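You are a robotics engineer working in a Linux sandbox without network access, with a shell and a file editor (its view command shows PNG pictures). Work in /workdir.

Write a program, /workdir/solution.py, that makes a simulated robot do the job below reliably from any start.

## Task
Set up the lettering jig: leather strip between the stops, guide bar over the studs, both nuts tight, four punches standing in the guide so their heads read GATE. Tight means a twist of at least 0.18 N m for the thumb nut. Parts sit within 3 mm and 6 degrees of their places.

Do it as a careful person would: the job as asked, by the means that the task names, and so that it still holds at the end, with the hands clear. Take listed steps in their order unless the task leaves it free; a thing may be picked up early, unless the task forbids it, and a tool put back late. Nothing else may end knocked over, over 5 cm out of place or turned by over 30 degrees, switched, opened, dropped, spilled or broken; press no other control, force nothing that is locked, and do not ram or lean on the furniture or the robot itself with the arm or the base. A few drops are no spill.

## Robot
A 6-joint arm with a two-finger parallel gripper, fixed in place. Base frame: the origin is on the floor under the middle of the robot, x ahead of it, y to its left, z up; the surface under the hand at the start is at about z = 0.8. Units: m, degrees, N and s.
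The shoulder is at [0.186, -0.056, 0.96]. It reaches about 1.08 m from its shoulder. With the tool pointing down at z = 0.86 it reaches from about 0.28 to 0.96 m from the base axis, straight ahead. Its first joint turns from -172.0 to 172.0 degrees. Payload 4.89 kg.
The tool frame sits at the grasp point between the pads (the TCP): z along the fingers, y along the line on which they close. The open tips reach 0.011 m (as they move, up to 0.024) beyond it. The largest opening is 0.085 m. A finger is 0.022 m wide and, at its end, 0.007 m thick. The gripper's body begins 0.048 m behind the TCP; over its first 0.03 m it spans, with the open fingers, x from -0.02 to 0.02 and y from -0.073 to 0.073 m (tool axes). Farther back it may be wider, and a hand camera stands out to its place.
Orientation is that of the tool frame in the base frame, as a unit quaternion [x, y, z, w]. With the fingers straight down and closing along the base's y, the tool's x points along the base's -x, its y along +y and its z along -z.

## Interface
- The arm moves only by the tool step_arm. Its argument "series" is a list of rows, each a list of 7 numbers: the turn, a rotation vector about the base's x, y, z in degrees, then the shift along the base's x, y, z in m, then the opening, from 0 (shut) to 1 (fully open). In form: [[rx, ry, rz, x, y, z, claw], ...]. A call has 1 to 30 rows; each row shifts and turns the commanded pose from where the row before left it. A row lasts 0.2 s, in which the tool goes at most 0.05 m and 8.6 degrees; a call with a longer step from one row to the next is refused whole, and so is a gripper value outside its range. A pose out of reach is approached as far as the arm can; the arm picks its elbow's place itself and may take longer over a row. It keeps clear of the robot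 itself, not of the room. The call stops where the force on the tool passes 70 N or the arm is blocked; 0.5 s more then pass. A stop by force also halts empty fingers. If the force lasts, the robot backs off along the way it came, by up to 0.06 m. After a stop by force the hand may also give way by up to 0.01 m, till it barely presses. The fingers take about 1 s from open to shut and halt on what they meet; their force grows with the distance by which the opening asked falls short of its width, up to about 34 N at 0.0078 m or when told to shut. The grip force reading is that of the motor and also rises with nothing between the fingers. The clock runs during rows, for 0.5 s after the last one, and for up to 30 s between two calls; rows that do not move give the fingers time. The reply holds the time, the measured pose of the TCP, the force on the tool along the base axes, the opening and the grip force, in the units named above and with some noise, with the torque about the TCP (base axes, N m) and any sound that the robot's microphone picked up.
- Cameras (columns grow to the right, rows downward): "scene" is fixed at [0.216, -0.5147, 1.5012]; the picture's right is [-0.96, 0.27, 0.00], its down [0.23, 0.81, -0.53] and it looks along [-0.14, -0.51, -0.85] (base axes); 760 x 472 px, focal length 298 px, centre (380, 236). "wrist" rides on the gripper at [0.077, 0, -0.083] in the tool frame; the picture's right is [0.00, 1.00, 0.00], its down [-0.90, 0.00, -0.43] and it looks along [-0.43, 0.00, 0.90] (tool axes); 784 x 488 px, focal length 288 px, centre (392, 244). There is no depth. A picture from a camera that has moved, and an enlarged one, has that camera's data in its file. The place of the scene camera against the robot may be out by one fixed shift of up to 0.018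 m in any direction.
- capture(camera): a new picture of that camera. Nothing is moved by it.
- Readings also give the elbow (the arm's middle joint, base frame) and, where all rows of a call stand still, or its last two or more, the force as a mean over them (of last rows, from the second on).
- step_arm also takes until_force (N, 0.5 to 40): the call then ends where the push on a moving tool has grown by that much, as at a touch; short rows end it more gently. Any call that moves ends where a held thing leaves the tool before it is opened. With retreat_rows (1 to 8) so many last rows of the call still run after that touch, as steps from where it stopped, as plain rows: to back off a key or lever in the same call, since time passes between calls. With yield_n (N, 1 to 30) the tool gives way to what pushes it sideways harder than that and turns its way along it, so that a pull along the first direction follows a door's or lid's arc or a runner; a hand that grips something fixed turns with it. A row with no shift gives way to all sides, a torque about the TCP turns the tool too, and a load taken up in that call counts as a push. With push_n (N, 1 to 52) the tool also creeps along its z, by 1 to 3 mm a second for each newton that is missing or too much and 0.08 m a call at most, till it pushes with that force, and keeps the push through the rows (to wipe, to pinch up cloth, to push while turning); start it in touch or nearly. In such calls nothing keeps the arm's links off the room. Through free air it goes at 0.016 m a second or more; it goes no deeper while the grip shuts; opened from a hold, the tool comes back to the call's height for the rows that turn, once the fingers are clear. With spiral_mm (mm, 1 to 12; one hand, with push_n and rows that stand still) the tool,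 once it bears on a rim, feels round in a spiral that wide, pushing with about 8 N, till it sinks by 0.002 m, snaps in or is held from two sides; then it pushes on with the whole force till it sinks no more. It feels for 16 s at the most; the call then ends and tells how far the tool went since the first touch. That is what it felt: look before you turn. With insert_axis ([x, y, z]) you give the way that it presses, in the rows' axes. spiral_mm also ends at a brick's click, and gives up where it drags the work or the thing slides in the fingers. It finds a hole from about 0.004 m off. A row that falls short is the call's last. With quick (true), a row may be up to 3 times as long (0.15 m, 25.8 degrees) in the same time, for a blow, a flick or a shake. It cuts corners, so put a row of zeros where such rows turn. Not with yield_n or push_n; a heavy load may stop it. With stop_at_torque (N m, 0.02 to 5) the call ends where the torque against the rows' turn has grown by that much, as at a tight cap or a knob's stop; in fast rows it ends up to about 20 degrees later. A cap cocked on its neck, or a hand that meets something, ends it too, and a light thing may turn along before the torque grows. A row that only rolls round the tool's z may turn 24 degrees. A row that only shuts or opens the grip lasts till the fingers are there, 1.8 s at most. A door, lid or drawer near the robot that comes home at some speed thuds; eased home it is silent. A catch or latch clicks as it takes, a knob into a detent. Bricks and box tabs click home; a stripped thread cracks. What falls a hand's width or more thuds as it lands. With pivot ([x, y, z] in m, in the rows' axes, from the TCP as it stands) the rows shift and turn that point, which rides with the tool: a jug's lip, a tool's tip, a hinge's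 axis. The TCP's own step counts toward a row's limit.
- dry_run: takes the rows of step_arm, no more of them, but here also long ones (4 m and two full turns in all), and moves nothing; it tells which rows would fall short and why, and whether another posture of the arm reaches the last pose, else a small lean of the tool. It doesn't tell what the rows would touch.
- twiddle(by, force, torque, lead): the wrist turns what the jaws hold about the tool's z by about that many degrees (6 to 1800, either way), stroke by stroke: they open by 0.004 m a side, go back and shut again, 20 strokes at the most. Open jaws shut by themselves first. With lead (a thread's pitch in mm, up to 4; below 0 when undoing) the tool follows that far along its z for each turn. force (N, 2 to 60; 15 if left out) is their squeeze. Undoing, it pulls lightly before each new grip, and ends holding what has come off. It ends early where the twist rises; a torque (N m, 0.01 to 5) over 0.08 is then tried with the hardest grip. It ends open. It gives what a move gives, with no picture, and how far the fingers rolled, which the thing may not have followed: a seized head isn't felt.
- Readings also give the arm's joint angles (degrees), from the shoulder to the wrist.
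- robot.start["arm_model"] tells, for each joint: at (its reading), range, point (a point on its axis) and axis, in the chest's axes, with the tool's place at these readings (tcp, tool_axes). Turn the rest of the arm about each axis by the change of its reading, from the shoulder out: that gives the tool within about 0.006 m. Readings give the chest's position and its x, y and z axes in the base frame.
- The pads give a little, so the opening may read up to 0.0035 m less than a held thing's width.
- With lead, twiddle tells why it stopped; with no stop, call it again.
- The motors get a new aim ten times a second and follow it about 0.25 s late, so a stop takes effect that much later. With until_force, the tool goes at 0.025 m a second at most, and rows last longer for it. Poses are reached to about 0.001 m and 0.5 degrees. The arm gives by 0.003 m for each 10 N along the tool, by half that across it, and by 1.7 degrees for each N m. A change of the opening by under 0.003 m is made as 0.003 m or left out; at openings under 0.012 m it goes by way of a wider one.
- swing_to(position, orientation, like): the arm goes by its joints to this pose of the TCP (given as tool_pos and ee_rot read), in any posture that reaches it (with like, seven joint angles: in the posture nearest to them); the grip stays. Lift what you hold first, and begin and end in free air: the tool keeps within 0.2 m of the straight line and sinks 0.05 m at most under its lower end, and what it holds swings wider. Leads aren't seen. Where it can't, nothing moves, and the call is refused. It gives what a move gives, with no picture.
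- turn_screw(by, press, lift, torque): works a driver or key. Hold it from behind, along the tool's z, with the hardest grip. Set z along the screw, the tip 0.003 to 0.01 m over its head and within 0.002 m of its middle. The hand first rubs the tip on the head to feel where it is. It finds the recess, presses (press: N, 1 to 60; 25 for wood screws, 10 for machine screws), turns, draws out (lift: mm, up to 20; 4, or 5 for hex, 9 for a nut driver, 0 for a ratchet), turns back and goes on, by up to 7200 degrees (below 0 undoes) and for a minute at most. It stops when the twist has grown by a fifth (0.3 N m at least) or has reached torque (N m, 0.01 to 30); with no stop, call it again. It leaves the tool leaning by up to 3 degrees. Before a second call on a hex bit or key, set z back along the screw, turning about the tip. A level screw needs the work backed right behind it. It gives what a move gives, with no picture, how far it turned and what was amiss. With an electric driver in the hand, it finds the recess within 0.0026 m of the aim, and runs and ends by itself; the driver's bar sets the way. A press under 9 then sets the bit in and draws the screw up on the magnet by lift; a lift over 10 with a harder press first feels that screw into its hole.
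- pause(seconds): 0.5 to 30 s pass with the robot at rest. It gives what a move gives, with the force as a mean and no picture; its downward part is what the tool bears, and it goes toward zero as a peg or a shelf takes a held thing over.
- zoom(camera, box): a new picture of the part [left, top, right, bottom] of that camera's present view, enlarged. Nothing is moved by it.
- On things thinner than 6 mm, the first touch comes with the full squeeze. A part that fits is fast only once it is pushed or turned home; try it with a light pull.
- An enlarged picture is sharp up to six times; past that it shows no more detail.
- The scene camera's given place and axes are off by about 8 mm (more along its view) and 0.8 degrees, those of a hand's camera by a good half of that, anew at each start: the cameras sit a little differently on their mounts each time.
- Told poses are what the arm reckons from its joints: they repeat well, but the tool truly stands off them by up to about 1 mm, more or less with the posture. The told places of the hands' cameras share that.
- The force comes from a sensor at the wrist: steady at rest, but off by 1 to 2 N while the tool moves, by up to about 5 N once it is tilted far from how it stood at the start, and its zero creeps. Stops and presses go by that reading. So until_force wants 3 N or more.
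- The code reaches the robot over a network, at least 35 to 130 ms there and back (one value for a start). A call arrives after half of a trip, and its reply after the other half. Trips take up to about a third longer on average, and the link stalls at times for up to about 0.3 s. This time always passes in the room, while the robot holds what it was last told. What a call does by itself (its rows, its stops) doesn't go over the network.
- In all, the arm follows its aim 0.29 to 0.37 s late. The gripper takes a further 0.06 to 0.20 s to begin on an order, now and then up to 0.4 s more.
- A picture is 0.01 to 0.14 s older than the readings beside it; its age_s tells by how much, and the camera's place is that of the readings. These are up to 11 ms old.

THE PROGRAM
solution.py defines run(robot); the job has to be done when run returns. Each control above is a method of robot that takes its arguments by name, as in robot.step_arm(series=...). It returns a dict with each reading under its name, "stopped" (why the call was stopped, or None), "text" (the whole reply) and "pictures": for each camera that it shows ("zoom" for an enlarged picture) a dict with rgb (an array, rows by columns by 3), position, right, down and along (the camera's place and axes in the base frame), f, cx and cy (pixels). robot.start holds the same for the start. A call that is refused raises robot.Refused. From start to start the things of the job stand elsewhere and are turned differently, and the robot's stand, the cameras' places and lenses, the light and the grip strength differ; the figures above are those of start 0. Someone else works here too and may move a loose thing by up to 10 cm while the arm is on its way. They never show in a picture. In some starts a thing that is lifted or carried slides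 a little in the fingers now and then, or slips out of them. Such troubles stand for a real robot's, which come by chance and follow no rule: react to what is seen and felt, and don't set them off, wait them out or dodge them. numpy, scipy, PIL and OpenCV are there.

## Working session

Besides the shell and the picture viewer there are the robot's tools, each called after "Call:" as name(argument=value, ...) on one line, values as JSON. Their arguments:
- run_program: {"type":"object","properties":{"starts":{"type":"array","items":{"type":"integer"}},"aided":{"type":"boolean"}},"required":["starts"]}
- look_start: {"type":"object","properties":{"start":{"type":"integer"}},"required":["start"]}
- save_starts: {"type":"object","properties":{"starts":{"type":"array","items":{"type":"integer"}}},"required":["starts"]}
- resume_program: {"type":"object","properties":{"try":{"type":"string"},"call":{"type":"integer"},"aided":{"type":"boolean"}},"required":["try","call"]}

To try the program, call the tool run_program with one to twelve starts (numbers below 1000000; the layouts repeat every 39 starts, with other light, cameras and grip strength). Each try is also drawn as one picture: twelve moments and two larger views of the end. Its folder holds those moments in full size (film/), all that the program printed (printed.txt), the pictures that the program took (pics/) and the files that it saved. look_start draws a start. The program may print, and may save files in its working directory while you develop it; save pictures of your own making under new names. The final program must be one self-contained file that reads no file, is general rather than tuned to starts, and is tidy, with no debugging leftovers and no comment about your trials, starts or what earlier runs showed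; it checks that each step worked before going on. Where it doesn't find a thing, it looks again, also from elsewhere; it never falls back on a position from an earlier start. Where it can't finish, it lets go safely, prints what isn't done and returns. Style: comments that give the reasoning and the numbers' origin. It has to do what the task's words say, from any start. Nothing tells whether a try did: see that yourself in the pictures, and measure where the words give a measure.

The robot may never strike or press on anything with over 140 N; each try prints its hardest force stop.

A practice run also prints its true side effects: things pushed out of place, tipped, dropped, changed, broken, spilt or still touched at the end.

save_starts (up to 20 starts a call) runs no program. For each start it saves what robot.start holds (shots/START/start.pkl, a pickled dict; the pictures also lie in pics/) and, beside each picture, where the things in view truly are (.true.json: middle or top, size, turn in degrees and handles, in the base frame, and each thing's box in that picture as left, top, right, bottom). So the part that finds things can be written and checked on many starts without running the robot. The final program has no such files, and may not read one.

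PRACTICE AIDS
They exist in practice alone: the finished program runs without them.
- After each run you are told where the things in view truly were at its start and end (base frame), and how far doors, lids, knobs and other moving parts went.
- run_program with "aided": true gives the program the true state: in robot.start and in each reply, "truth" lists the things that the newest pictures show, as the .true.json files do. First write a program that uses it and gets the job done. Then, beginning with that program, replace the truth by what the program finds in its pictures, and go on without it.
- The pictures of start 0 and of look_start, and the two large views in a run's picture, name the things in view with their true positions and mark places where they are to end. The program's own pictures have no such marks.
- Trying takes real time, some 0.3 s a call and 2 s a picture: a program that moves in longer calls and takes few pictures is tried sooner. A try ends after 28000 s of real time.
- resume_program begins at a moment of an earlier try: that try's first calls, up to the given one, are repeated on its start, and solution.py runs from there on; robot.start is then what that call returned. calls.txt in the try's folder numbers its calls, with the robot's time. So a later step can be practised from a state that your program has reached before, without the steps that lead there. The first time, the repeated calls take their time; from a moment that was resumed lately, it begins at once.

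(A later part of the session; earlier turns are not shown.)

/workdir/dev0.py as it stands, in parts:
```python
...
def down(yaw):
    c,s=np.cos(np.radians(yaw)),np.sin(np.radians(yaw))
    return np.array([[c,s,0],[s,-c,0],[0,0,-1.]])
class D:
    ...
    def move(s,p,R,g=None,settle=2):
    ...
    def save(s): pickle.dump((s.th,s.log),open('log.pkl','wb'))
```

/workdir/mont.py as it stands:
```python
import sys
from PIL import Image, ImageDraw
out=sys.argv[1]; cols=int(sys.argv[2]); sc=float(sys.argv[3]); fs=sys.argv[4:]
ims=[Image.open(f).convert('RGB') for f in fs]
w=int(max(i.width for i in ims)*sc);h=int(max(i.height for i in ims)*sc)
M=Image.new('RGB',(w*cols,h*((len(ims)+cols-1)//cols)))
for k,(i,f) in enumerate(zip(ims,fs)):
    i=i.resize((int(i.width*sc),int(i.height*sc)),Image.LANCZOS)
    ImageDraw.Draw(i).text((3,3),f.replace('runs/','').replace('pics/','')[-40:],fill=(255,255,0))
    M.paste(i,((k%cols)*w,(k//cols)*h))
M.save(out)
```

View /workdir/v/a.png

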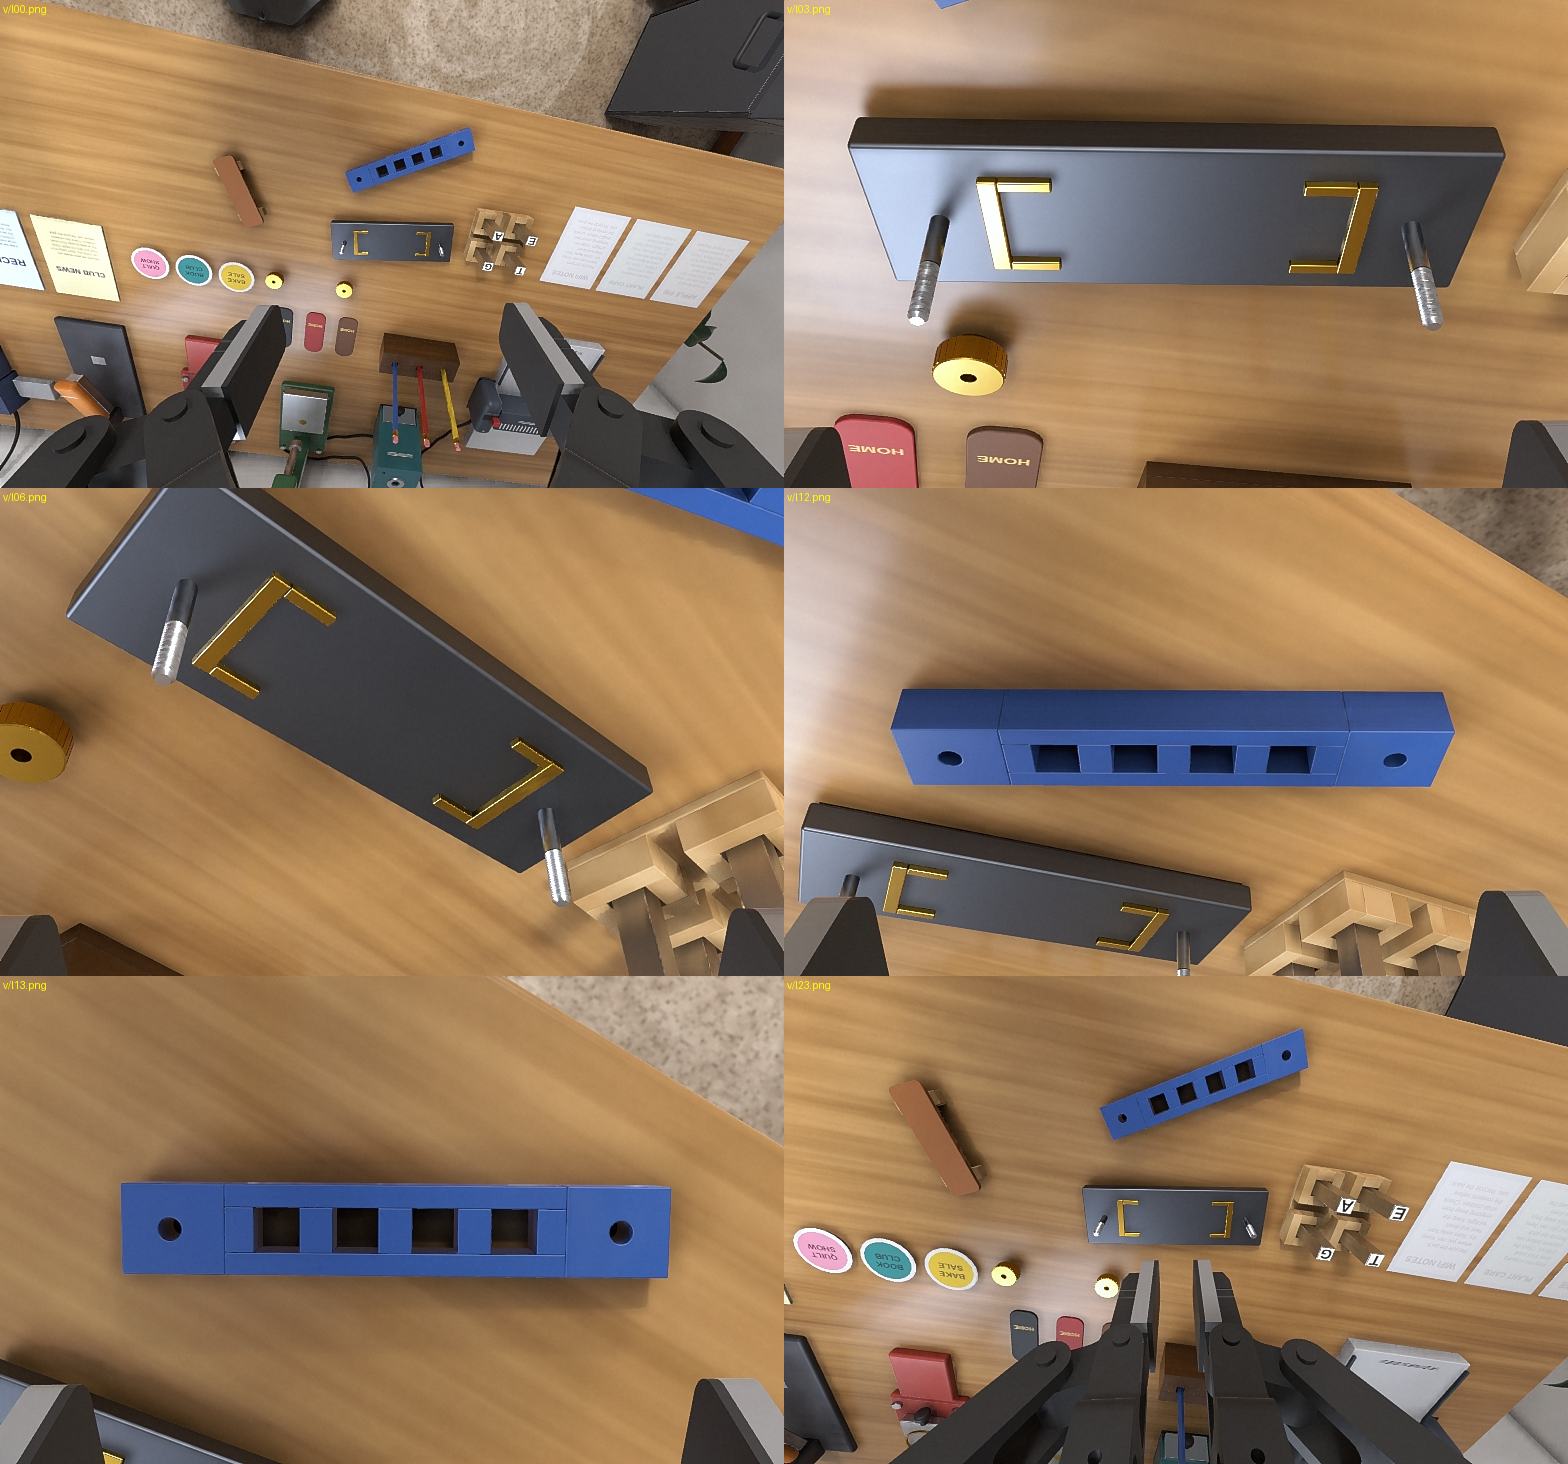

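```bash
cd /workdir; cat > ortho.py <<'E'
import pickle, numpy as np, cv2
from PIL import Image
th,log=pickle.load(open('runs/005_start0/log.pkl','rb'))
def crop(i,box,s):
    return cv2.resize(log[i][1]['rgb'][box[1]:box[3],box[0]:box[2]],None,fx=s,fy=s,interpolation=cv2.INTER_CUBIC)
a=crop(3,(60,110,320,340),3); b=crop(6,(50,50,310,280),3)
c=crop(13,(110,160,370,320),3); d=crop(16,(260,100,520,260),3)
Image.fromarray(np.vstack([np.hstack([a,b]),np.hstack([c,d])])).save('v/a.png')
E
python3 ortho.py
```

```text
(no output)
```

View /workdir/v/a.png

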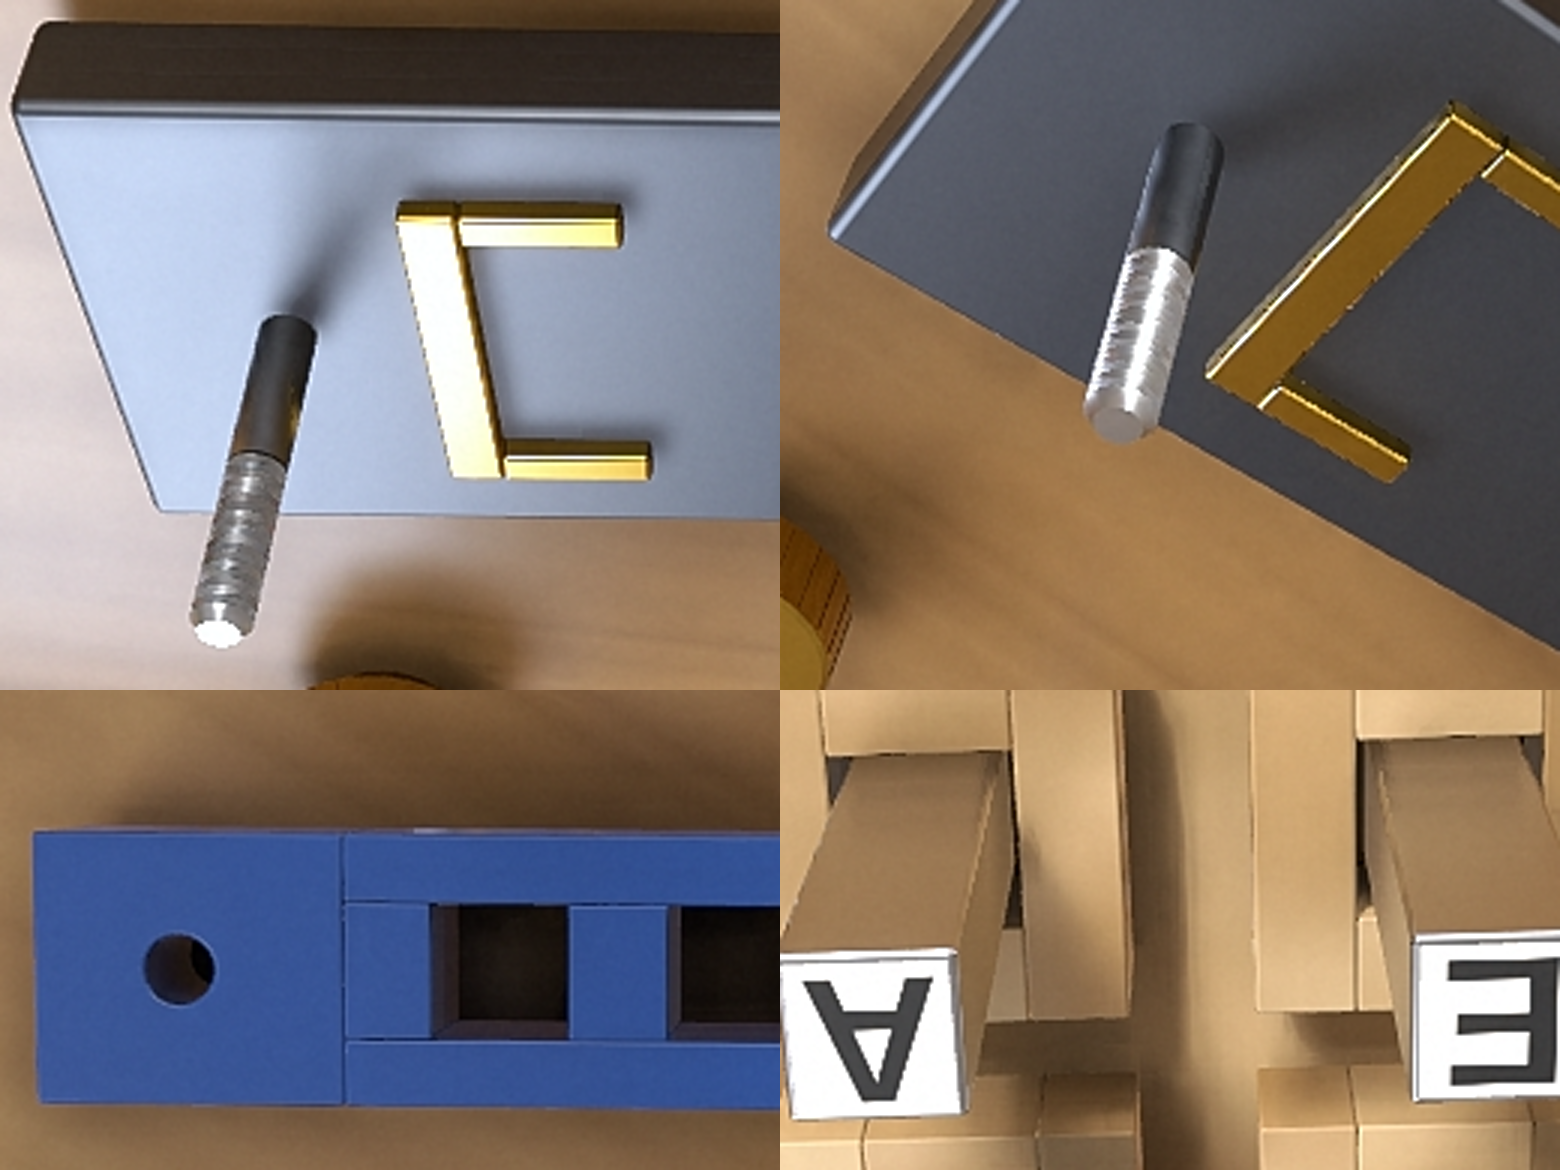

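```bash
cd /workdir; cat > meas.py <<'E'
import pickle, numpy as np, cv2, sys
from scipy.spatial.transform import Rotation as Rot
from scipy.optimize import least_squares
from PIL import Image
MM=1e-3
class View:
    def __init__(s,p):
        U,_,Vt=np.linalg.svd(np.column_stack([p['right'],p['down'],p['along']])); s.R0=U@Vt
        s.p0=np.array(p['position'],float); s.f=p['f']; s.c=np.array([p['cx'],p['cy']]); s.rgb=p['rgb']
        s.im=cv2.GaussianBlur(p['rgb'].astype(np.float32),(0,0),0.8); s.cal(np.zeros(6))
    def cal(s,c,extra=None):
        s.R=s.R0@Rot.from_rotvec(c[:3],degrees=True).as_matrix(); s.p=s.p0+s.R0@c[3:6]*MM
        if extra is not None:
            s.R=Rot.from_rotvec(extra[:3],degrees=True).as_matrix()@s.R; s.p=s.p+extra[3:]*MM
    def proj(s,P):
        q=(P-s.p)@s.R; return q[:,:2]/q[:,2:]*s.f+s.c+PP
PP=np.array([-.5,-.5])
def seg(a,b,n):
    a=np.array(a,float);b=np.array(b,float);t=((np.arange(n)+.5)/n*.9+.05)[:,None]
    return a+(b-a)*t,np.tile((b-a)/np.linalg.norm(b-a),(n,1))
def box(lo,hi,eye,n=(20,8,2),mode='sil',r=0):
    out=[]
    lo=np.array(lo,float);hi=np.array(hi,float)
    for ax in range(3):
        i,j=[k for k in range(3) if k!=ax]
        for si in(0,1):
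            for sj in(0,1):
                fi=(eye[i]>hi[i]) if si else (eye[i]<lo[i]); fj=(eye[j]>hi[j]) if sj else (eye[j]<lo[j])
                a=lo.copy();a[i]=(lo,hi)[si][i];a[j]=(lo,hi)[sj][j];b=a.copy();b[ax]=hi[ax]
                P,T=seg(a,b,n[ax])
                if r:
                    o=np.zeros(3);o[i]=2*si-1;o[j]=2*sj-1
                    N=np.cross(P-eye,T);N/=np.linalg.norm(N,axis=1)[:,None];N*=np.sign(N@o)[:,None]
                    P=P-o*r+N*r
                if mode=='sil': v=fi!=fj
                elif mode=='far': v=(fi!=fj) and ax!=2 and sj==1
                else: v=fi or fj
                out.append((P,T,np.full(len(P),v)))
    return out
def circ(c,r,n):
    a=np.arange(n)*2*np.pi/n
    return np.array(c)+r*np.c_[np.cos(a),np.sin(a),0*a],np.c_[-np.sin(a),np.cos(a),0*a],np.ones(n,bool)
def cyl(c,r,z0,z1,eye,n):
    d=eye[:2]-np.array(c);d/=np.linalg.norm(d);o=np.array([-d[1],d[0]]);out=[]
    for s in(1,-1):
        q=np.array(c)+s*r*o;P,T=seg([*q,z0],[*q,z1],n);out.append((P,T,np.ones(n,bool)))
    return out
def jig(g,eye):
    o=box([-g['L']/2,-g['W']/2,0],[g['L']/2,g['W']/2,g['H']],eye,(40,14,2),r=g['r'])
    for s in(1,-1):
        xs=sorted([s*g['sx0'],s*g['sx1']]); h=g['H']+g['sh']
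        o+=box([xs[0],-g['sy1'],g['H']],[xs[1],g['sy1'],h],eye,(1,14,1),'sil',.2)
        for t in(1,-1):
            xs=sorted([s*g['sx2'],s*g['sx0']]);ys=sorted([t*g['sy0'],t*g['sy1']])
            o+=box([xs[0],ys[0],g['H']],[xs[1],ys[1],g['H']+g['sh2']],eye,(7,1,1),'sil',.2)
        o+=cyl([s*g['stud'],0],g['sr'],g['H']+2,g['top']-2,eye,14)
        o.append(circ([s*g['stud'],0,g['top']],g['tr'],12))
    return o
def bar(g,eye):
    o=box([-g['bL']/2,-g['bW']/2,0],[g['bL']/2,g['bW']/2,g['bH']],eye,(40,10,4),'all')
    for s in(1,-1): o.append(circ([s*g['hx'],0,g['bH']],g['hr'],20))
    for k in range(4):
        x=(k-1.5)*g['pitch'];a=g['qx']/2;b=g['qy']/2
        C=[[x-a,-b],[x+a,-b],[x+a,b],[x-a,b]]
        for i in range(4):
            P,T=seg([*C[i],g['bH']],[*C[(i+1)%4],g['bH']],6);o.append((P,T,np.ones(6,bool)))
    return o
def head(g,eye):
    a=g['pw']/2;C=[[-a,-a],[a,-a],[a,a],[-a,a]];o=[]
    for i in range(4):
        P,T=seg([*C[i],g['ph']],[*C[(i+1)%4],g['ph']],10);o.append((P,T,np.ones(10,bool)))
    return o
def nut(g,eye):
    o=[circ([0,0,g['nH']],g['nh'],20)]
    P,T,v=circ([0,0,g['nH']],g['nr'],48);o.append((P,T,(P[:,:2]@eye[:2])<0))
    P,T,v=circ([0,0,0],g['nr0'],48);o.append((P,T,(P[:,:2]@eye[:2])>0.3*14*np.linalg.norm(eye[:2])))
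    return o
def world(fn,g,pose,v):
    R=Rot.from_euler('z',pose[2],degrees=True).as_matrix();t=np.array([pose[0],pose[1],800+(pose[3] if len(pose)>3 else 0)])
    o=fn(g,R.T@(v.p/MM-t));P=np.vstack([x[0] for x in o]);T=np.vstack([x[1] for x in o]);V=np.hstack([x[2] for x in o])
    return (P@R.T+t)*MM,T@R.T,V
def find(v,P,T,W):
    u=v.proj(P);t=v.proj(P+T*1e-4)-u;t/=np.linalg.norm(t,axis=1)[:,None];n=np.c_[-t[:,1],t[:,0]]
    s=np.arange(-W-1,W+1.01,.5);prof=0
    for k in(-1.5,0,1.5):
        q=(u[:,None]+n[:,None]*s[None,:,None]+t[:,None]*k).astype(np.float32)
        prof=prof+cv2.remap(v.im,q[...,0],q[...,1],cv2.INTER_LINEAR)/3
    g=np.linalg.norm(prof[:,2:]-prof[:,:-2],axis=2);s=s[1:-1]
    k=np.argmax(g[:,1:-1]*np.exp(-.5*(s[1:-1]/W)**2),1)+1;i=np.arange(len(P))
    a,b,c=g[i,k-1],g[i,k],g[i,k+1];den=a-2*b+c
    ok=(b>=a)&(b>=c)&(b>5)&(u[:,0]>W)&(u[:,0]<784-W)&(u[:,1]>W)&(u[:,1]<488-W)
    d=s[k]+.25*(a-c)/np.where(den<0,den,-1)
    return u+n*d[:,None],n,ok
G=dict(L=190,W=64,H=12,r=1,sx0=53.5,sx1=59.5,sy0=16.5,sy1=19.5,sx2=38,sh=2.5,sh2=2.5,stud=74,sr=3,top=53,tr=2,bL=180,bW=30,bH=18,hx=74,hr=3.9,pitch=26,qx=15,qy=15,pw=14,ph=65,nH=16,nh=3.3,nr=13.7,nr0=14)
def ba(obs,poses,free,G=G,cal=np.zeros(6),perview=False,Ws=(24,16,10,6,4,3,2.5,2.5),freeW=8,draw=None):
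    G=dict(G);names=list(poses);views=list({id(o[0]):o[0] for o in obs}.values())
    ex=np.zeros((len(views),6));fs=1.
    for W in Ws:
        fr=free if W<=freeW else [];pv=perview and W<=freeW
        for v,e in zip(views,ex): v.cal(cal,e)
        M=[]
        for v,fn,nm in obs:
            P,T,V=world(fn,G,poses[nm],v);q,n,ok=find(v,P,T,W);M.append((q,n,ok&V))
        def un(x):
            c=x[:6];ps={n:x[6+3*i:9+3*i] for i,n in enumerate(names)};k=6+3*len(names)
            g=dict(G);g.update(zip(fr,x[k:k+len(fr)]));e=x[k+len(fr):].reshape(-1,6) if pv else ex
            return c,ps,g,e
        def res(x,split=False):
            c,ps,g,e=un(x);r=[]
            for v,ee in zip(views,e): v.cal(c,ee)
            for (v,fn,nm),(q,n,ok) in zip(obs,M):
                P,T,V=world(fn,g,ps[nm],v);r.append(((v.proj(P)-q)*n).sum(1)[ok])
            if split: return r
            return np.hstack(r+[c*[1,1,1,.1,.1,.1]]+([(e*[40,40,40,3,3,3]).ravel()] if pv else []))
        x0=np.hstack([cal]+[poses[n] for n in names]+[[G[k] for k in fr]]+([ex.ravel()] if pv else []))
        s=least_squares(res,x0,loss='cauchy',f_scale=max(W/5,.4),max_nfev=6,x_scale='jac')
        cal,poses,G,ex=un(s.x);r=res(s.x,True)
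        print(W,'cal',np.round(cal,2),'med',np.round([np.median(abs(a)) for a in r],2))
    print({k:np.round(v,2) for k,v in poses.items()});print({k:round(G[k],2) for k in free})
    if perview: print(np.round(ex,2))
    if draw:
        for i,((v,fn,nm),(q,n,ok)) in enumerate(zip(obs,M)):
            im=cv2.resize(v.rgb,None,fx=2,fy=2,interpolation=cv2.INTER_CUBIC);P,T,V=world(fn,G,poses[nm],v)
            for a in v.proj(P)[V]: cv2.circle(im,(int(a[0]*2+1),int(a[1]*2+1)),1,(255,0,0),-1)
            Image.fromarray(im).save(f'v/{draw}{i}.png')
    return cal,poses,G
if __name__=='__main__':
    np.set_printoptions(linewidth=200,suppress=True)
    th,log=pickle.load(open('runs/005_start0/log.pkl','rb'))
    V=[View(p) for t,p,r in log]
    obs=[(V[i],jig,'jig') for i in range(1,10)]+[(V[i],bar,'bar') for i in range(10,15)]
    poses={'jig':np.array([377,-684,-2.]),'bar':np.array([401,-559,-161.])}
    cal,poses,G=ba(obs,poses,[],Ws=(30,20,14,10,8))
    cal,poses,G=ba(obs,poses,'W H r sx0 sx1 sy0 sy1 sx2 sh sh2 stud sr top tr L bW bH hx hr pitch qx qy'.split(),cal=cal,Ws=(6,4,3,2.5),draw='f',perview=True)
E
time python3 meas.py
```

```text
30 cal [ 0.96  0.03  0.6  -0.08  0.96  4.13] med [5.71 3.88 4.37 4.65 2.95 5.78 4.41 3.14 5.42 1.14 1.52 1.49 1.91 0.55]
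20 cal [ 2.14 -0.16  0.91  0.74  6.63  4.28] med [4.59 3.22 4.22 2.74 2.48 4.8  2.74 2.73 1.95 0.69 0.82 0.39 0.77 0.57]
14 cal [ 2.2  -0.11  1.    0.52  6.92  4.45] med [3.53 2.58 3.45 2.28 2.4  3.82 2.31 2.   1.7  0.6  0.74 0.38 0.72 0.57]
10 cal [ 2.22 -0.12  0.99  0.55  6.97  4.62] med [1.86 2.32 2.93 1.83 1.18 3.45 1.72 1.41 1.42 0.56 0.65 0.37 0.77 0.59]
8 cal [ 2.2  -0.17  1.09  0.79  6.9   4.67] med [1.66 1.93 2.85 1.8  1.2  2.88 1.68 1.46 1.35 0.55 0.68 0.39 0.78 0.54]
{'jig': array([ 376.48, -683.85,   -2.16]), 'bar': array([ 400.65, -558.94, -161.6 ])}
{}
6 cal [ 2.18 -0.18  1.03  0.79  6.81  4.39] med [1.07 0.98 0.89 0.94 1.68 1.17 1.06 0.9  1.02 0.51 0.42 0.49 0.4  0.4 ]
4 cal [ 2.07 -0.19  0.77  0.88  6.52  3.84] med [0.77 0.73 0.48 0.59 1.09 1.19 0.46 0.62 0.59 0.44 0.39 0.35 0.28 0.36]
3 cal [ 1.22 -0.21  0.76  1.03  2.96  3.4 ] med [0.44 0.49 0.24 0.36 0.85 0.63 0.34 0.26 0.43 0.23 0.25 0.21 0.24 0.22]
2.5 cal [ 1.22 -0.21  0.76  1.03  2.96  3.4 ] med [0.4  0.44 0.29 0.38 0.73 0.62 0.33 0.3  0.37 0.19 0.29 0.19 0.19 0.2 ]
{'jig': array([ 376.27, -683.78,   -1.88]), 'bar': array([ 400.54, -558.95, -161.35])}
{'W': np.float64(62.95), 'H': np.float64(16.33), 'r': np.float64(3.76), 'sx0': np.float64(54.03), 'sx1': np.float64(59.43), 'sy0': np.float64(16.5), 'sy1': np.float64(20.78), 'sx2': np.float64(38.22), 'sh': np.float64(1.29), 'sh2': np.float64(-2.3), 'stud': np.float64(74.18), 'sr': np.float64(2.97), 'top': np.float64(53.03), 'tr': np.float64(2.05), 'L': np.float64(190.19), 'bW': np.float64(30.11), 'bH': np.float64(17.58), 'hx': np.float64(74.18), 'hr': np.float64(3.8), 'pitch': np.float64(26.06), 'qx': np.float64(15.12), 'qy': np.float64(14.96)}
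[[ -0.18   0.     0.08  -0.44   0.84  -1.97]
 [  0.23  -0.     0.08   0.05  -0.98  -1.39]
 [ -0.56   0.17  -0.04   0.28   1.15  -2.92]
 [  0.6   -0.26  -0.    -1.31  -2.09  -0.26]
 [ -0.21  -2.65  -0.13 -10.16   1.07  -8.92]
 [ -0.     0.     0.    -0.05  -0.62  -0.69]
 [  0.22  -0.     0.15  -0.     0.01   0.39]
 [  0.01   0.45   0.03   0.82  -0.04  -3.36]
 [ -0.     0.    -0.13  -0.13  -0.5   -0.14]
 [  0.     0.05  -0.     0.33  -0.03  -0.96]
 [  0.     0.     0.     0.22   0.37  -0.05]
 [ -0.01   0.    -0.    -0.08  -0.1   -0.85]
 [  0.     0.     0.01  -0.08   0.02  -1.42]
 [  0.    -0.01  -0.    -0.6    0.02   0.02]]
real	2m2.482s
user	2m5.508s
sys	0m0.456s
```

```bash
cd /workdir; cat > m2.py <<'E'
from meas import *
np.set_printoptions(linewidth=200,suppress=True)
th,log=pickle.load(open('runs/005_start0/log.pkl','rb'))
V=[View(p) for t,p,r in log]
obs=[(V[i],bar,'bar') for i in range(10,15)]
poses={'bar':np.array([401,-559,-161.])}
G.update(hr=3.8)
cal,poses,G=ba(obs,poses,[],G=G,Ws=(30,20,10,6,4,3))
G.update(H=15,sy1=20.5,sx0=54,sx1=59.5)
obs+=[(V[i],jig,'jig') for i in range(1,10)]
poses['jig']=np.array([376.4,-683.8,-2.])
cal,poses,G=ba(obs,poses,'H sx0 sx1 sy0 sy1 sx2 sh sh2 stud top'.split(),G=G,cal=cal,Ws=(8,6,4,3),draw='f')
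E
time python3 m2.py; python3 mont.py v/a.png 1 1 v/f7.png v/f9.png
```

```text
30 cal [ 0.39  0.    0.03  0.01 -1.91  0.63] med [2.04 1.58 3.14 3.63 1.48]
20 cal [ 0.49 -0.1   0.63  0.49 -0.64  4.27] med [0.43 0.52 0.43 0.55 0.4 ]
10 cal [ 0.59 -0.23  0.78  1.11 -0.15  4.32] med [0.41 0.44 0.29 0.45 0.41]
6 cal [ 0.58 -0.25  0.8   1.2  -0.19  4.34] med [0.43 0.46 0.3  0.44 0.37]
4 cal [ 0.58 -0.26  0.82  1.26 -0.18  4.36] med [0.4  0.47 0.3  0.43 0.36]
3 cal [ 0.6  -0.24  0.8   1.2  -0.08  4.37] med [0.39 0.51 0.31 0.39 0.37]
{'bar': array([ 400.6 , -558.97, -161.42])}
{}
8 cal [ 0.52 -0.1   0.58  0.49 -0.55  3.49] med [0.31 0.62 0.43 0.69 0.4  0.96 0.83 1.17 0.69 0.7  1.26 0.88 0.79 0.54]
6 cal [ 0.49 -0.1   0.6   0.46 -0.67  3.69] med [0.34 0.53 0.41 0.62 0.41 0.81 0.73 0.78 0.66 0.59 1.01 0.75 0.74 0.38]
4 cal [ 0.51 -0.11  0.63  0.52 -0.57  3.86] med [0.36 0.47 0.36 0.54 0.41 0.75 0.56 0.51 0.66 0.46 0.77 0.57 0.62 0.36]
3 cal [ 0.52 -0.11  0.63  0.5  -0.52  3.94] med [0.32 0.43 0.36 0.49 0.44 0.7  0.51 0.42 0.54 0.38 0.51 0.48 0.56 0.33]
{'bar': array([ 400.57, -558.96, -161.23]), 'jig': array([ 376.44, -683.77,   -1.76])}
{'H': np.float64(15.1), 'sx0': np.float64(54.12), 'sx1': np.float64(59.11), 'sy0': np.float64(16.79), 'sy1': np.float64(20.33), 'sx2': np.float64(38.01), 'sh': np.float64(3.64), 'sh2': np.float64(3.25), 'stud': np.float64(74.26), 'top': np.float64(53.35)}
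real	0m37.623s
user	0m40.565s
sys	0m0.328s
```

View /workdir/v/a.png

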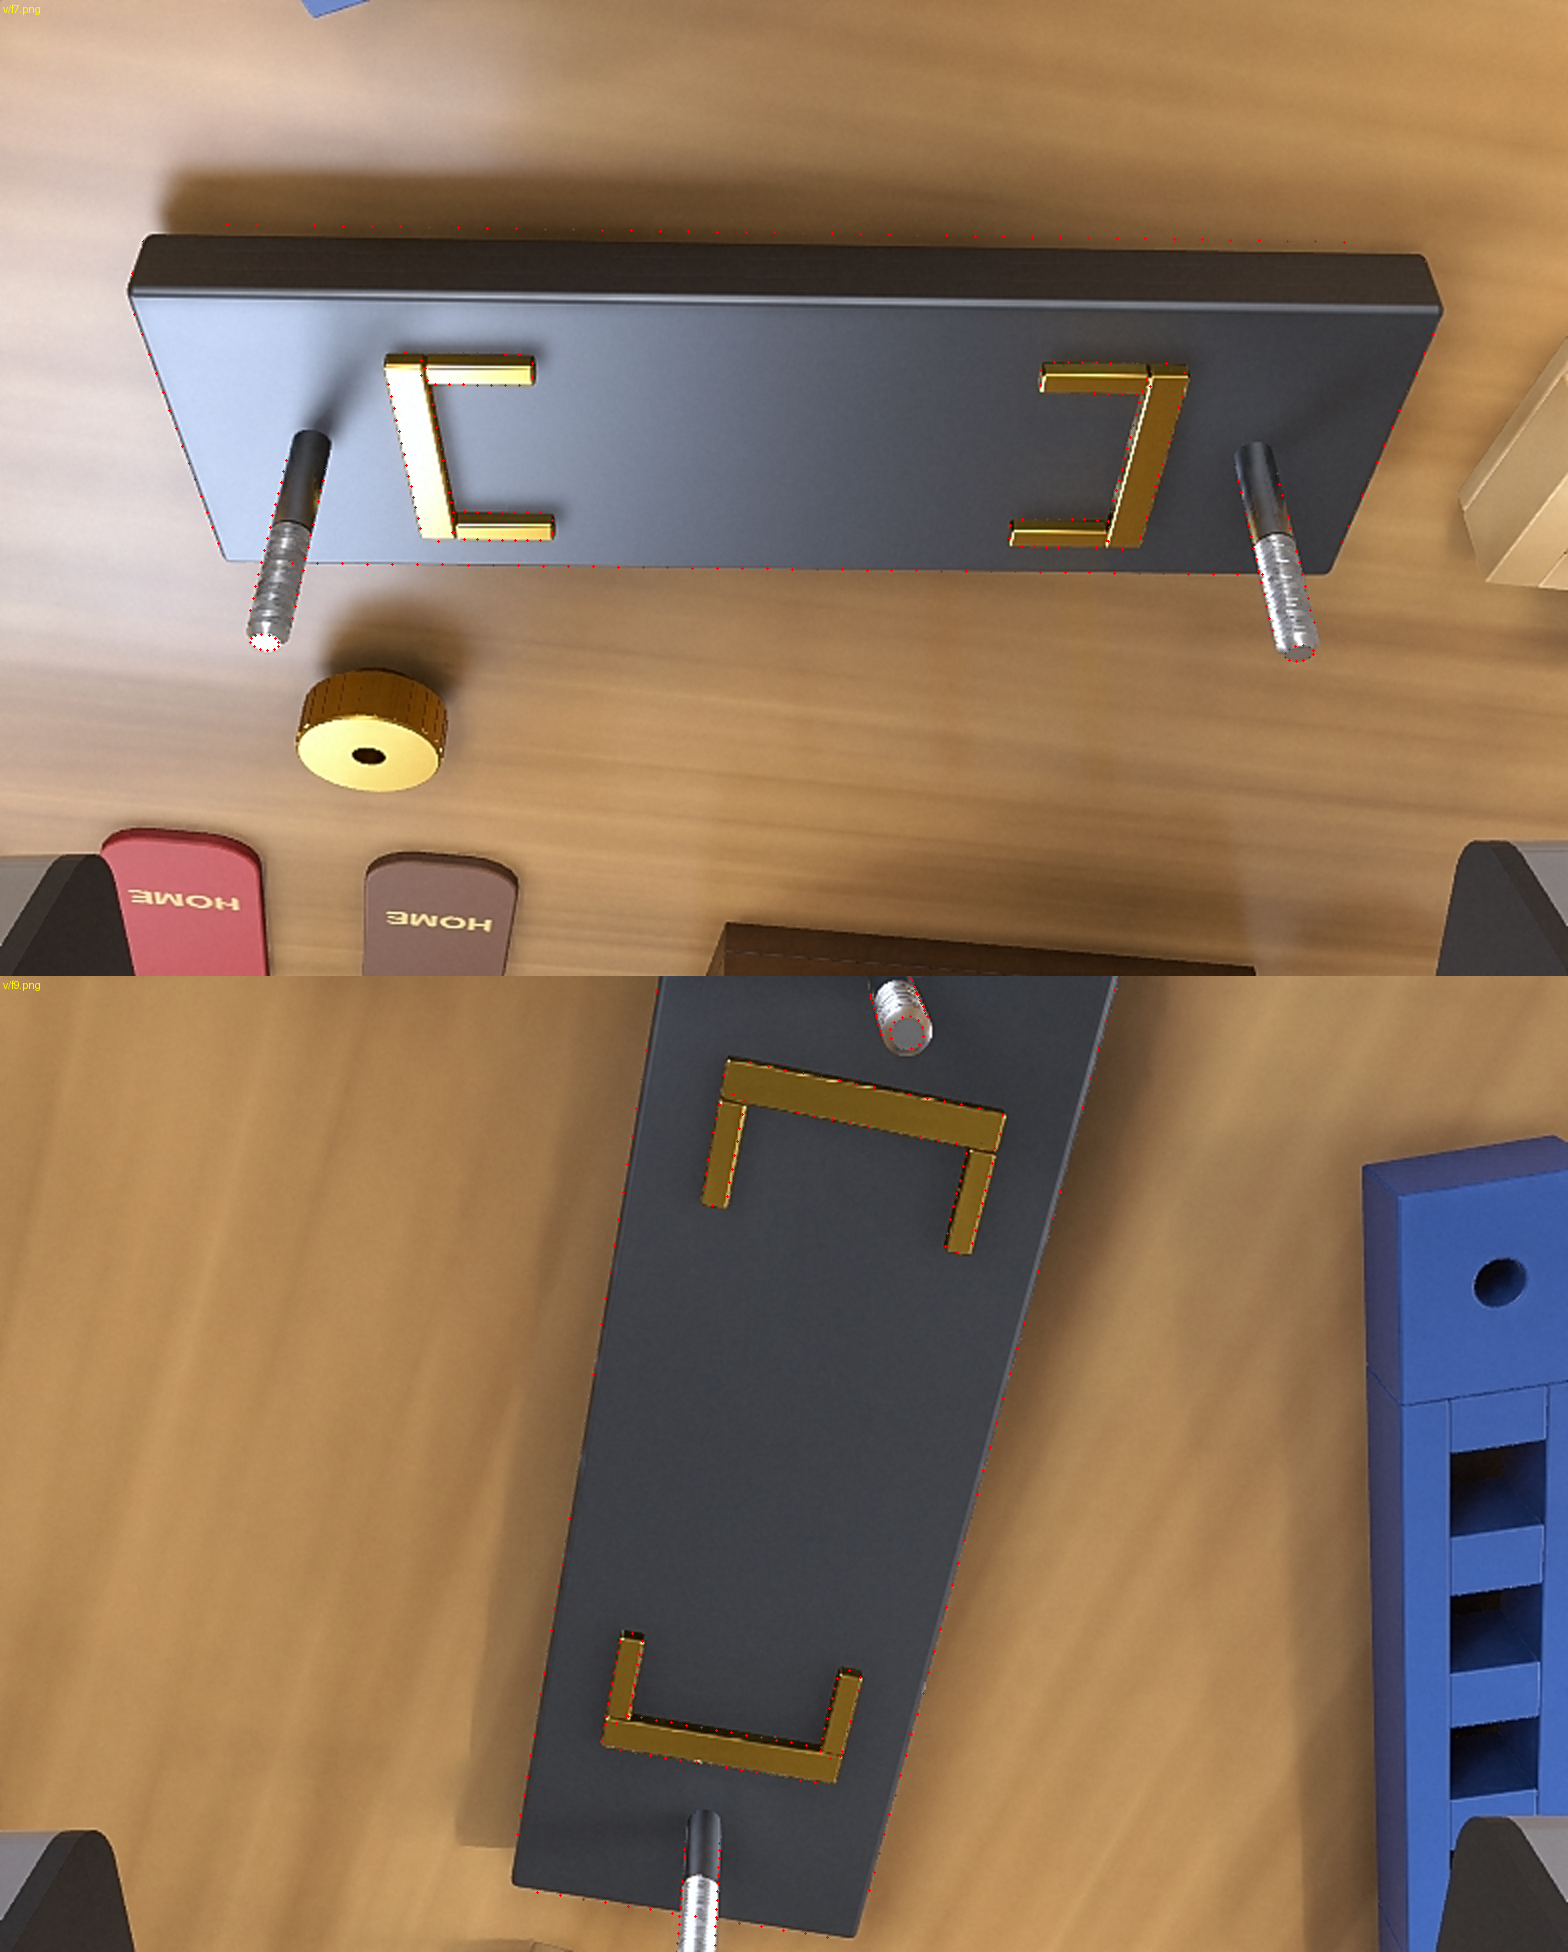

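```bash
cd /workdir; cat dev0.py > solution.py; cat >> solution.py <<'E'
def run(robot):
    np.set_printoptions(suppress=True,linewidth=200)
    d=D(robot)
    P=np.array([.26,-.58,.9]);R=down(90)
    d.move(P,R)
    def err():
        return np.r_[(np.array(d.r['tool_pos'])-P)*1e3,(Rot.from_quat(d.r['ee_rot'])*Rot.from_matrix(R).inv()).as_rotvec(degrees=True)].round(2)
    def go(rows,**k):
        d.r=robot.step_arm(series=rows,**k)
    print('x steps .2');
    for k in range(10): go([[0,0,0,.0002,0,0,1]]); print(err())
    print('x steps -.2');
    for k in range(10): go([[0,0,0,-.0002,0,0,1]]); print(err())
    print('y steps 1');
    for k in range(5): go([[0,0,0,0,.001,0,1]]); print(err())
    print('y back 5 in 10 rows'); go([[0,0,0,0,-.0005,0,1]]*10); print(err())
    print('rz .1')
    for k in range(6): go([[0,0,.1,0,0,0,1]]); print(err())
    print('rx .1')
    for k in range(6): go([[.1,0,0,0,0,0,1]]); print(err())
    print('z down 2mm')
    for k in range(8): go([[0,0,0,0,0,-.002,1]]); print(err())
    print('up and down 20, no feedback')
    for k in range(4):
        go([[0,0,0,0,0,.02,1]]); print(err()); go([[0,0,0,0,0,-.004,1]]*5); print(err())
    print('feedback')
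    for k in range(6):
        e=err(); go([list(-e[3:])+list(-e[:3]*1e-3)+[1]]); print(err())
    for g in [1,.55,.45,.35,.25,.165]:
        d.move([.26,-.58,.835],R,g=g,settle=6)
        f0=d.r['force']
        go([[0,0,0,0,0,-.002,g]]*15,until_force=4)
        print(g,d.r['grip_width'],d.r['tool_pos'],f0,d.r['force'],d.r['stopped'],d.r['clock'])
        d.r=robot.pause(seconds=.6); print('   ',d.r['tool_pos'],d.r['force'])
        go([[0,0,0,0,0,0,g]]*3); print('   ',d.r['tool_pos'],d.r['force'])
        go([[0,0,0,0,0,.005,g]]); print('   ',d.r['tool_pos'],d.r['force'])
        d.move([.26,-.58,.835],R)
    print(robot.dry_run(series=[[0,0,0,.9,0,0,1]]))
    print(robot.dry_run(series=[[0,0,200,0,0,0,1],[0,0,-300,0,0,0,1]]))
    print(robot.dry_run(series=[[0,0,0,.1,0,0,1]]))
E
```

```text
(no output)
```

Call:
run_program(starts=[0], aided=true)

```text
start 0: the program ran to its end; ended at 119 s after 100 calls; force stops 0; side effects: none; picture: runs/006_start0/film.png
truly, at the start (base frame, m): lettering jig middle [0.377, -0.684, 0.826], turned -2.0 degrees; leather strip middle [0.154, -0.602, 0.812], turned -76.0 degrees; guide bar middle [0.401, -0.559, 0.809], turned -161.0 degrees; letter punch middle [0.515, -0.699, 0.835], turned 171.0 degrees; letter punch middle [0.522, -0.651, 0.835], turned 171.0 degrees; letter punch middle [0.562, -0.706, 0.835], turned 171.0 degrees; letter punch middle [0.57, -0.659, 0.835], turned 171.0 degrees; thumb nut middle [0.294, -0.773, 0.808], turned -58.0 degrees; thumb nut middle [0.178, -0.754, 0.808], turned -29.0 degrees; booklet middle [-0.148, -0.718, 0.802], turned 168.0 degrees; badge blank middle [-0.026, -0.723, 0.803], turned 168.0 degrees; booklet middle [-0.27, -0.694, 0.802],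 turned 168.0 degrees; badge blank middle [0.042, -0.737, 0.803], turned 168.0 degrees; badge press lever middle [-0.057, -1.085, 1.073], turned to -0.0 degrees (shut 0.0, open 75.0); booklet stapler arm middle [-0.215, -0.997, 0.85], turned to -0.0 degrees (shut 0.0, open 13.0); badge press ram middle [-0.013, -1.057, 0.907], slid to -0.0 (shut 0.0, open 0.041)
truly, at the end (base frame, m): lettering jig middle [0.377, -0.684, 0.826], turned -2.0 degrees; leather strip middle [0.154, -0.602, 0.812], turned -76.0 degrees; guide bar middle [0.401, -0.559, 0.809], turned -161.0 degrees; letter punch middle [0.515, -0.699, 0.835], turned 171.0 degrees; letter punch middle [0.522, -0.651, 0.835], turned 171.0 degrees; letter punch middle [0.562, -0.706, 0.835], turned 171.0 degrees; letter punch middle [0.57, -0.659, 0.835], turned 171.0 degrees; thumb nut middle [0.294, -0.773, 0.808], turned -58.0 degrees; thumb nut middle [0.178, -0.754, 0.808], turned -29.0 degrees; wooden rest middle [0.154, -0.602, 0.805], turned -76.0 degrees; badge blank middle [0.111, -0.751, 0.803], turned 168.0 degrees; badge blank middle [0.042, -0.737, 0.803], turned 168.0 degrees; leather key fob middle [0.228, -0.877, 0.802], turned 168.0 degrees; punch rack middle [0.542, -0.679, 0.81], turned 171.0 degrees; leather key fob middle [0.169, -0.865, 0.802], turned 168.0 degrees; leather key fob middle [0.287, -0.889, 0.802], turned 168.0 degrees
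truly, parts that move: badge press lever turns from 0 (shut) to 75 (open) degrees: -0 at the start, -0 to -0 on the way, -0 at the end; booklet stapler arm turns from 0 (shut) to 13 (open) degrees: -0 at the start, -0 to -0 on the way, -0 at the end; badge press ram slides from 0 (shut) to 41 (open) mm: -0 at the start, -0 to -0 on the way, -0 at the end
': [0.036, 0.096, 0.004], 'yaw': 168.0, 'tilt': 0, 'foot_top_z': [0.8, 0.803]}], 'pictures': {}}
{'stopped': None, 'text': 'every row is in reach', 'every row is in reach': '', 'truth': [{'name': 'lettering jig', 'centre': [0.377, -0.684, 0.826], 'size': [0.19, 0.064, 0.053], 'yaw': -2.0, 'tilt': 0, 'foot_top_z': [0.8, 0.853]}, {'name': 'leather strip', 'centre': [0.154, -0.602, 0.812], 'size': [0.105, 0.031, 0.004], 'yaw': -76.0, 'tilt': 0, 'foot_top_z': [0.81, 0.814]}, {'name': 'guide bar', 'centre': [0.401, -0.559, 0.809], 'size': [0.18, 0.03, 0.018], 'yaw': -161.0, 'tilt': 0, 'foot_top_z': [0.8, 0.818]}, {'name': 'letter punch', 'centre': [0.515, -0.699, 0.835], 'size': [0.014, 0.014, 0.06], 'yaw': 171.0, 'tilt': 0, 'foot_top_z': [0.805, 0.865]}, {'name': 'letter punch', 'centre': [0.522, -0.651, 0.835], 'size': [0.014, 0.014, 0.06], 'yaw': 171.0, 'tilt': 0, 'foot_top_z': [0.805, 0.865]}, {'name': 'letter punch', 'centre': [0.562, -0.706, 0.835], 'size': [0.014, 0.014, 0.06], 'yaw': 171.0, 'tilt': 0, 'foot_top_z': [0.805, 0.865]}, {'name': 'letter punch', 'centre': [0.57, -0.659, 0.835], 'size': [0.014, 0.014, 0.06], 'yaw': 171.0, 'tilt': 0, 'foot_top_z': [0.805, 0.865]}, {'name': 'thumb nut', 'centre': [0.294, -0.773, 0.808], 'size': [0.028, 0.028, 0.016], 'yaw': -58.0, 'tilt': 0, 'foot_top_z': [0.8, 0.816]}, {'name': 'thumb nut', 'centre': [0.178, -0.754, 0.808], 'size': [0.028, 0.028, 0.016], 'yaw': -29.0, 'tilt':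 0, 'foot_top_z': [0.8, 0.816]}, {'name': 'wooden rest', 'centre': [0.154, -0.602, 0.805], 'size': [0.084, 0.04, 0.01], 'yaw': -76.0, 'tilt': 0, 'foot_top_z': [0.8, 0.81]}, {'name': 'badge blank', 'centre': [0.111, -0.751, 0.803], 'size': [0.052, 0.052, 0.006], 'yaw': 168.0, 'tilt': 0, 'foot_top_z': [0.8, 0.806]}, {'name': 'badge blank', 'centre': [0.042, -0.737, 0.803], 'size': [0.052, 0.052, 0.006], 'yaw': 168.0, 'tilt': 0, 'foot_top_z': [0.8, 0.806]}, {'name': 'leather key fob', 'centre': [0.228, -0.877, 0.802], 'size': [0.036, 0.096, 0.004], 'yaw': 168.0, 'tilt': 0, 'foot_top_z': [0.8, 0.803]}, {'name': 'punch rack', 'centre': [0.542, -0.679, 0.81], 'size': [0.084, 0.084, 0.02], 'yaw': 171.0, 'tilt': 0, 'foot_top_z': [0.8, 0.82]}, {'name': 'leather key fob', 'centre': [0.169, -0.865, 0.802], 'size': [0.036, 0.096, 0.004], 'yaw': 168.0, 'tilt': 0, 'foot_top_z': [0.8, 0.803]}, {'name': 'leather key fob', 'centre': [0.287, -0.889, 0.802], 'size': [0.036, 0.096, 0.004], 'yaw': 168.0, 'tilt': 0, 'foot_top_z': [0.8, 0.803]}], 'pictures': {}}
```

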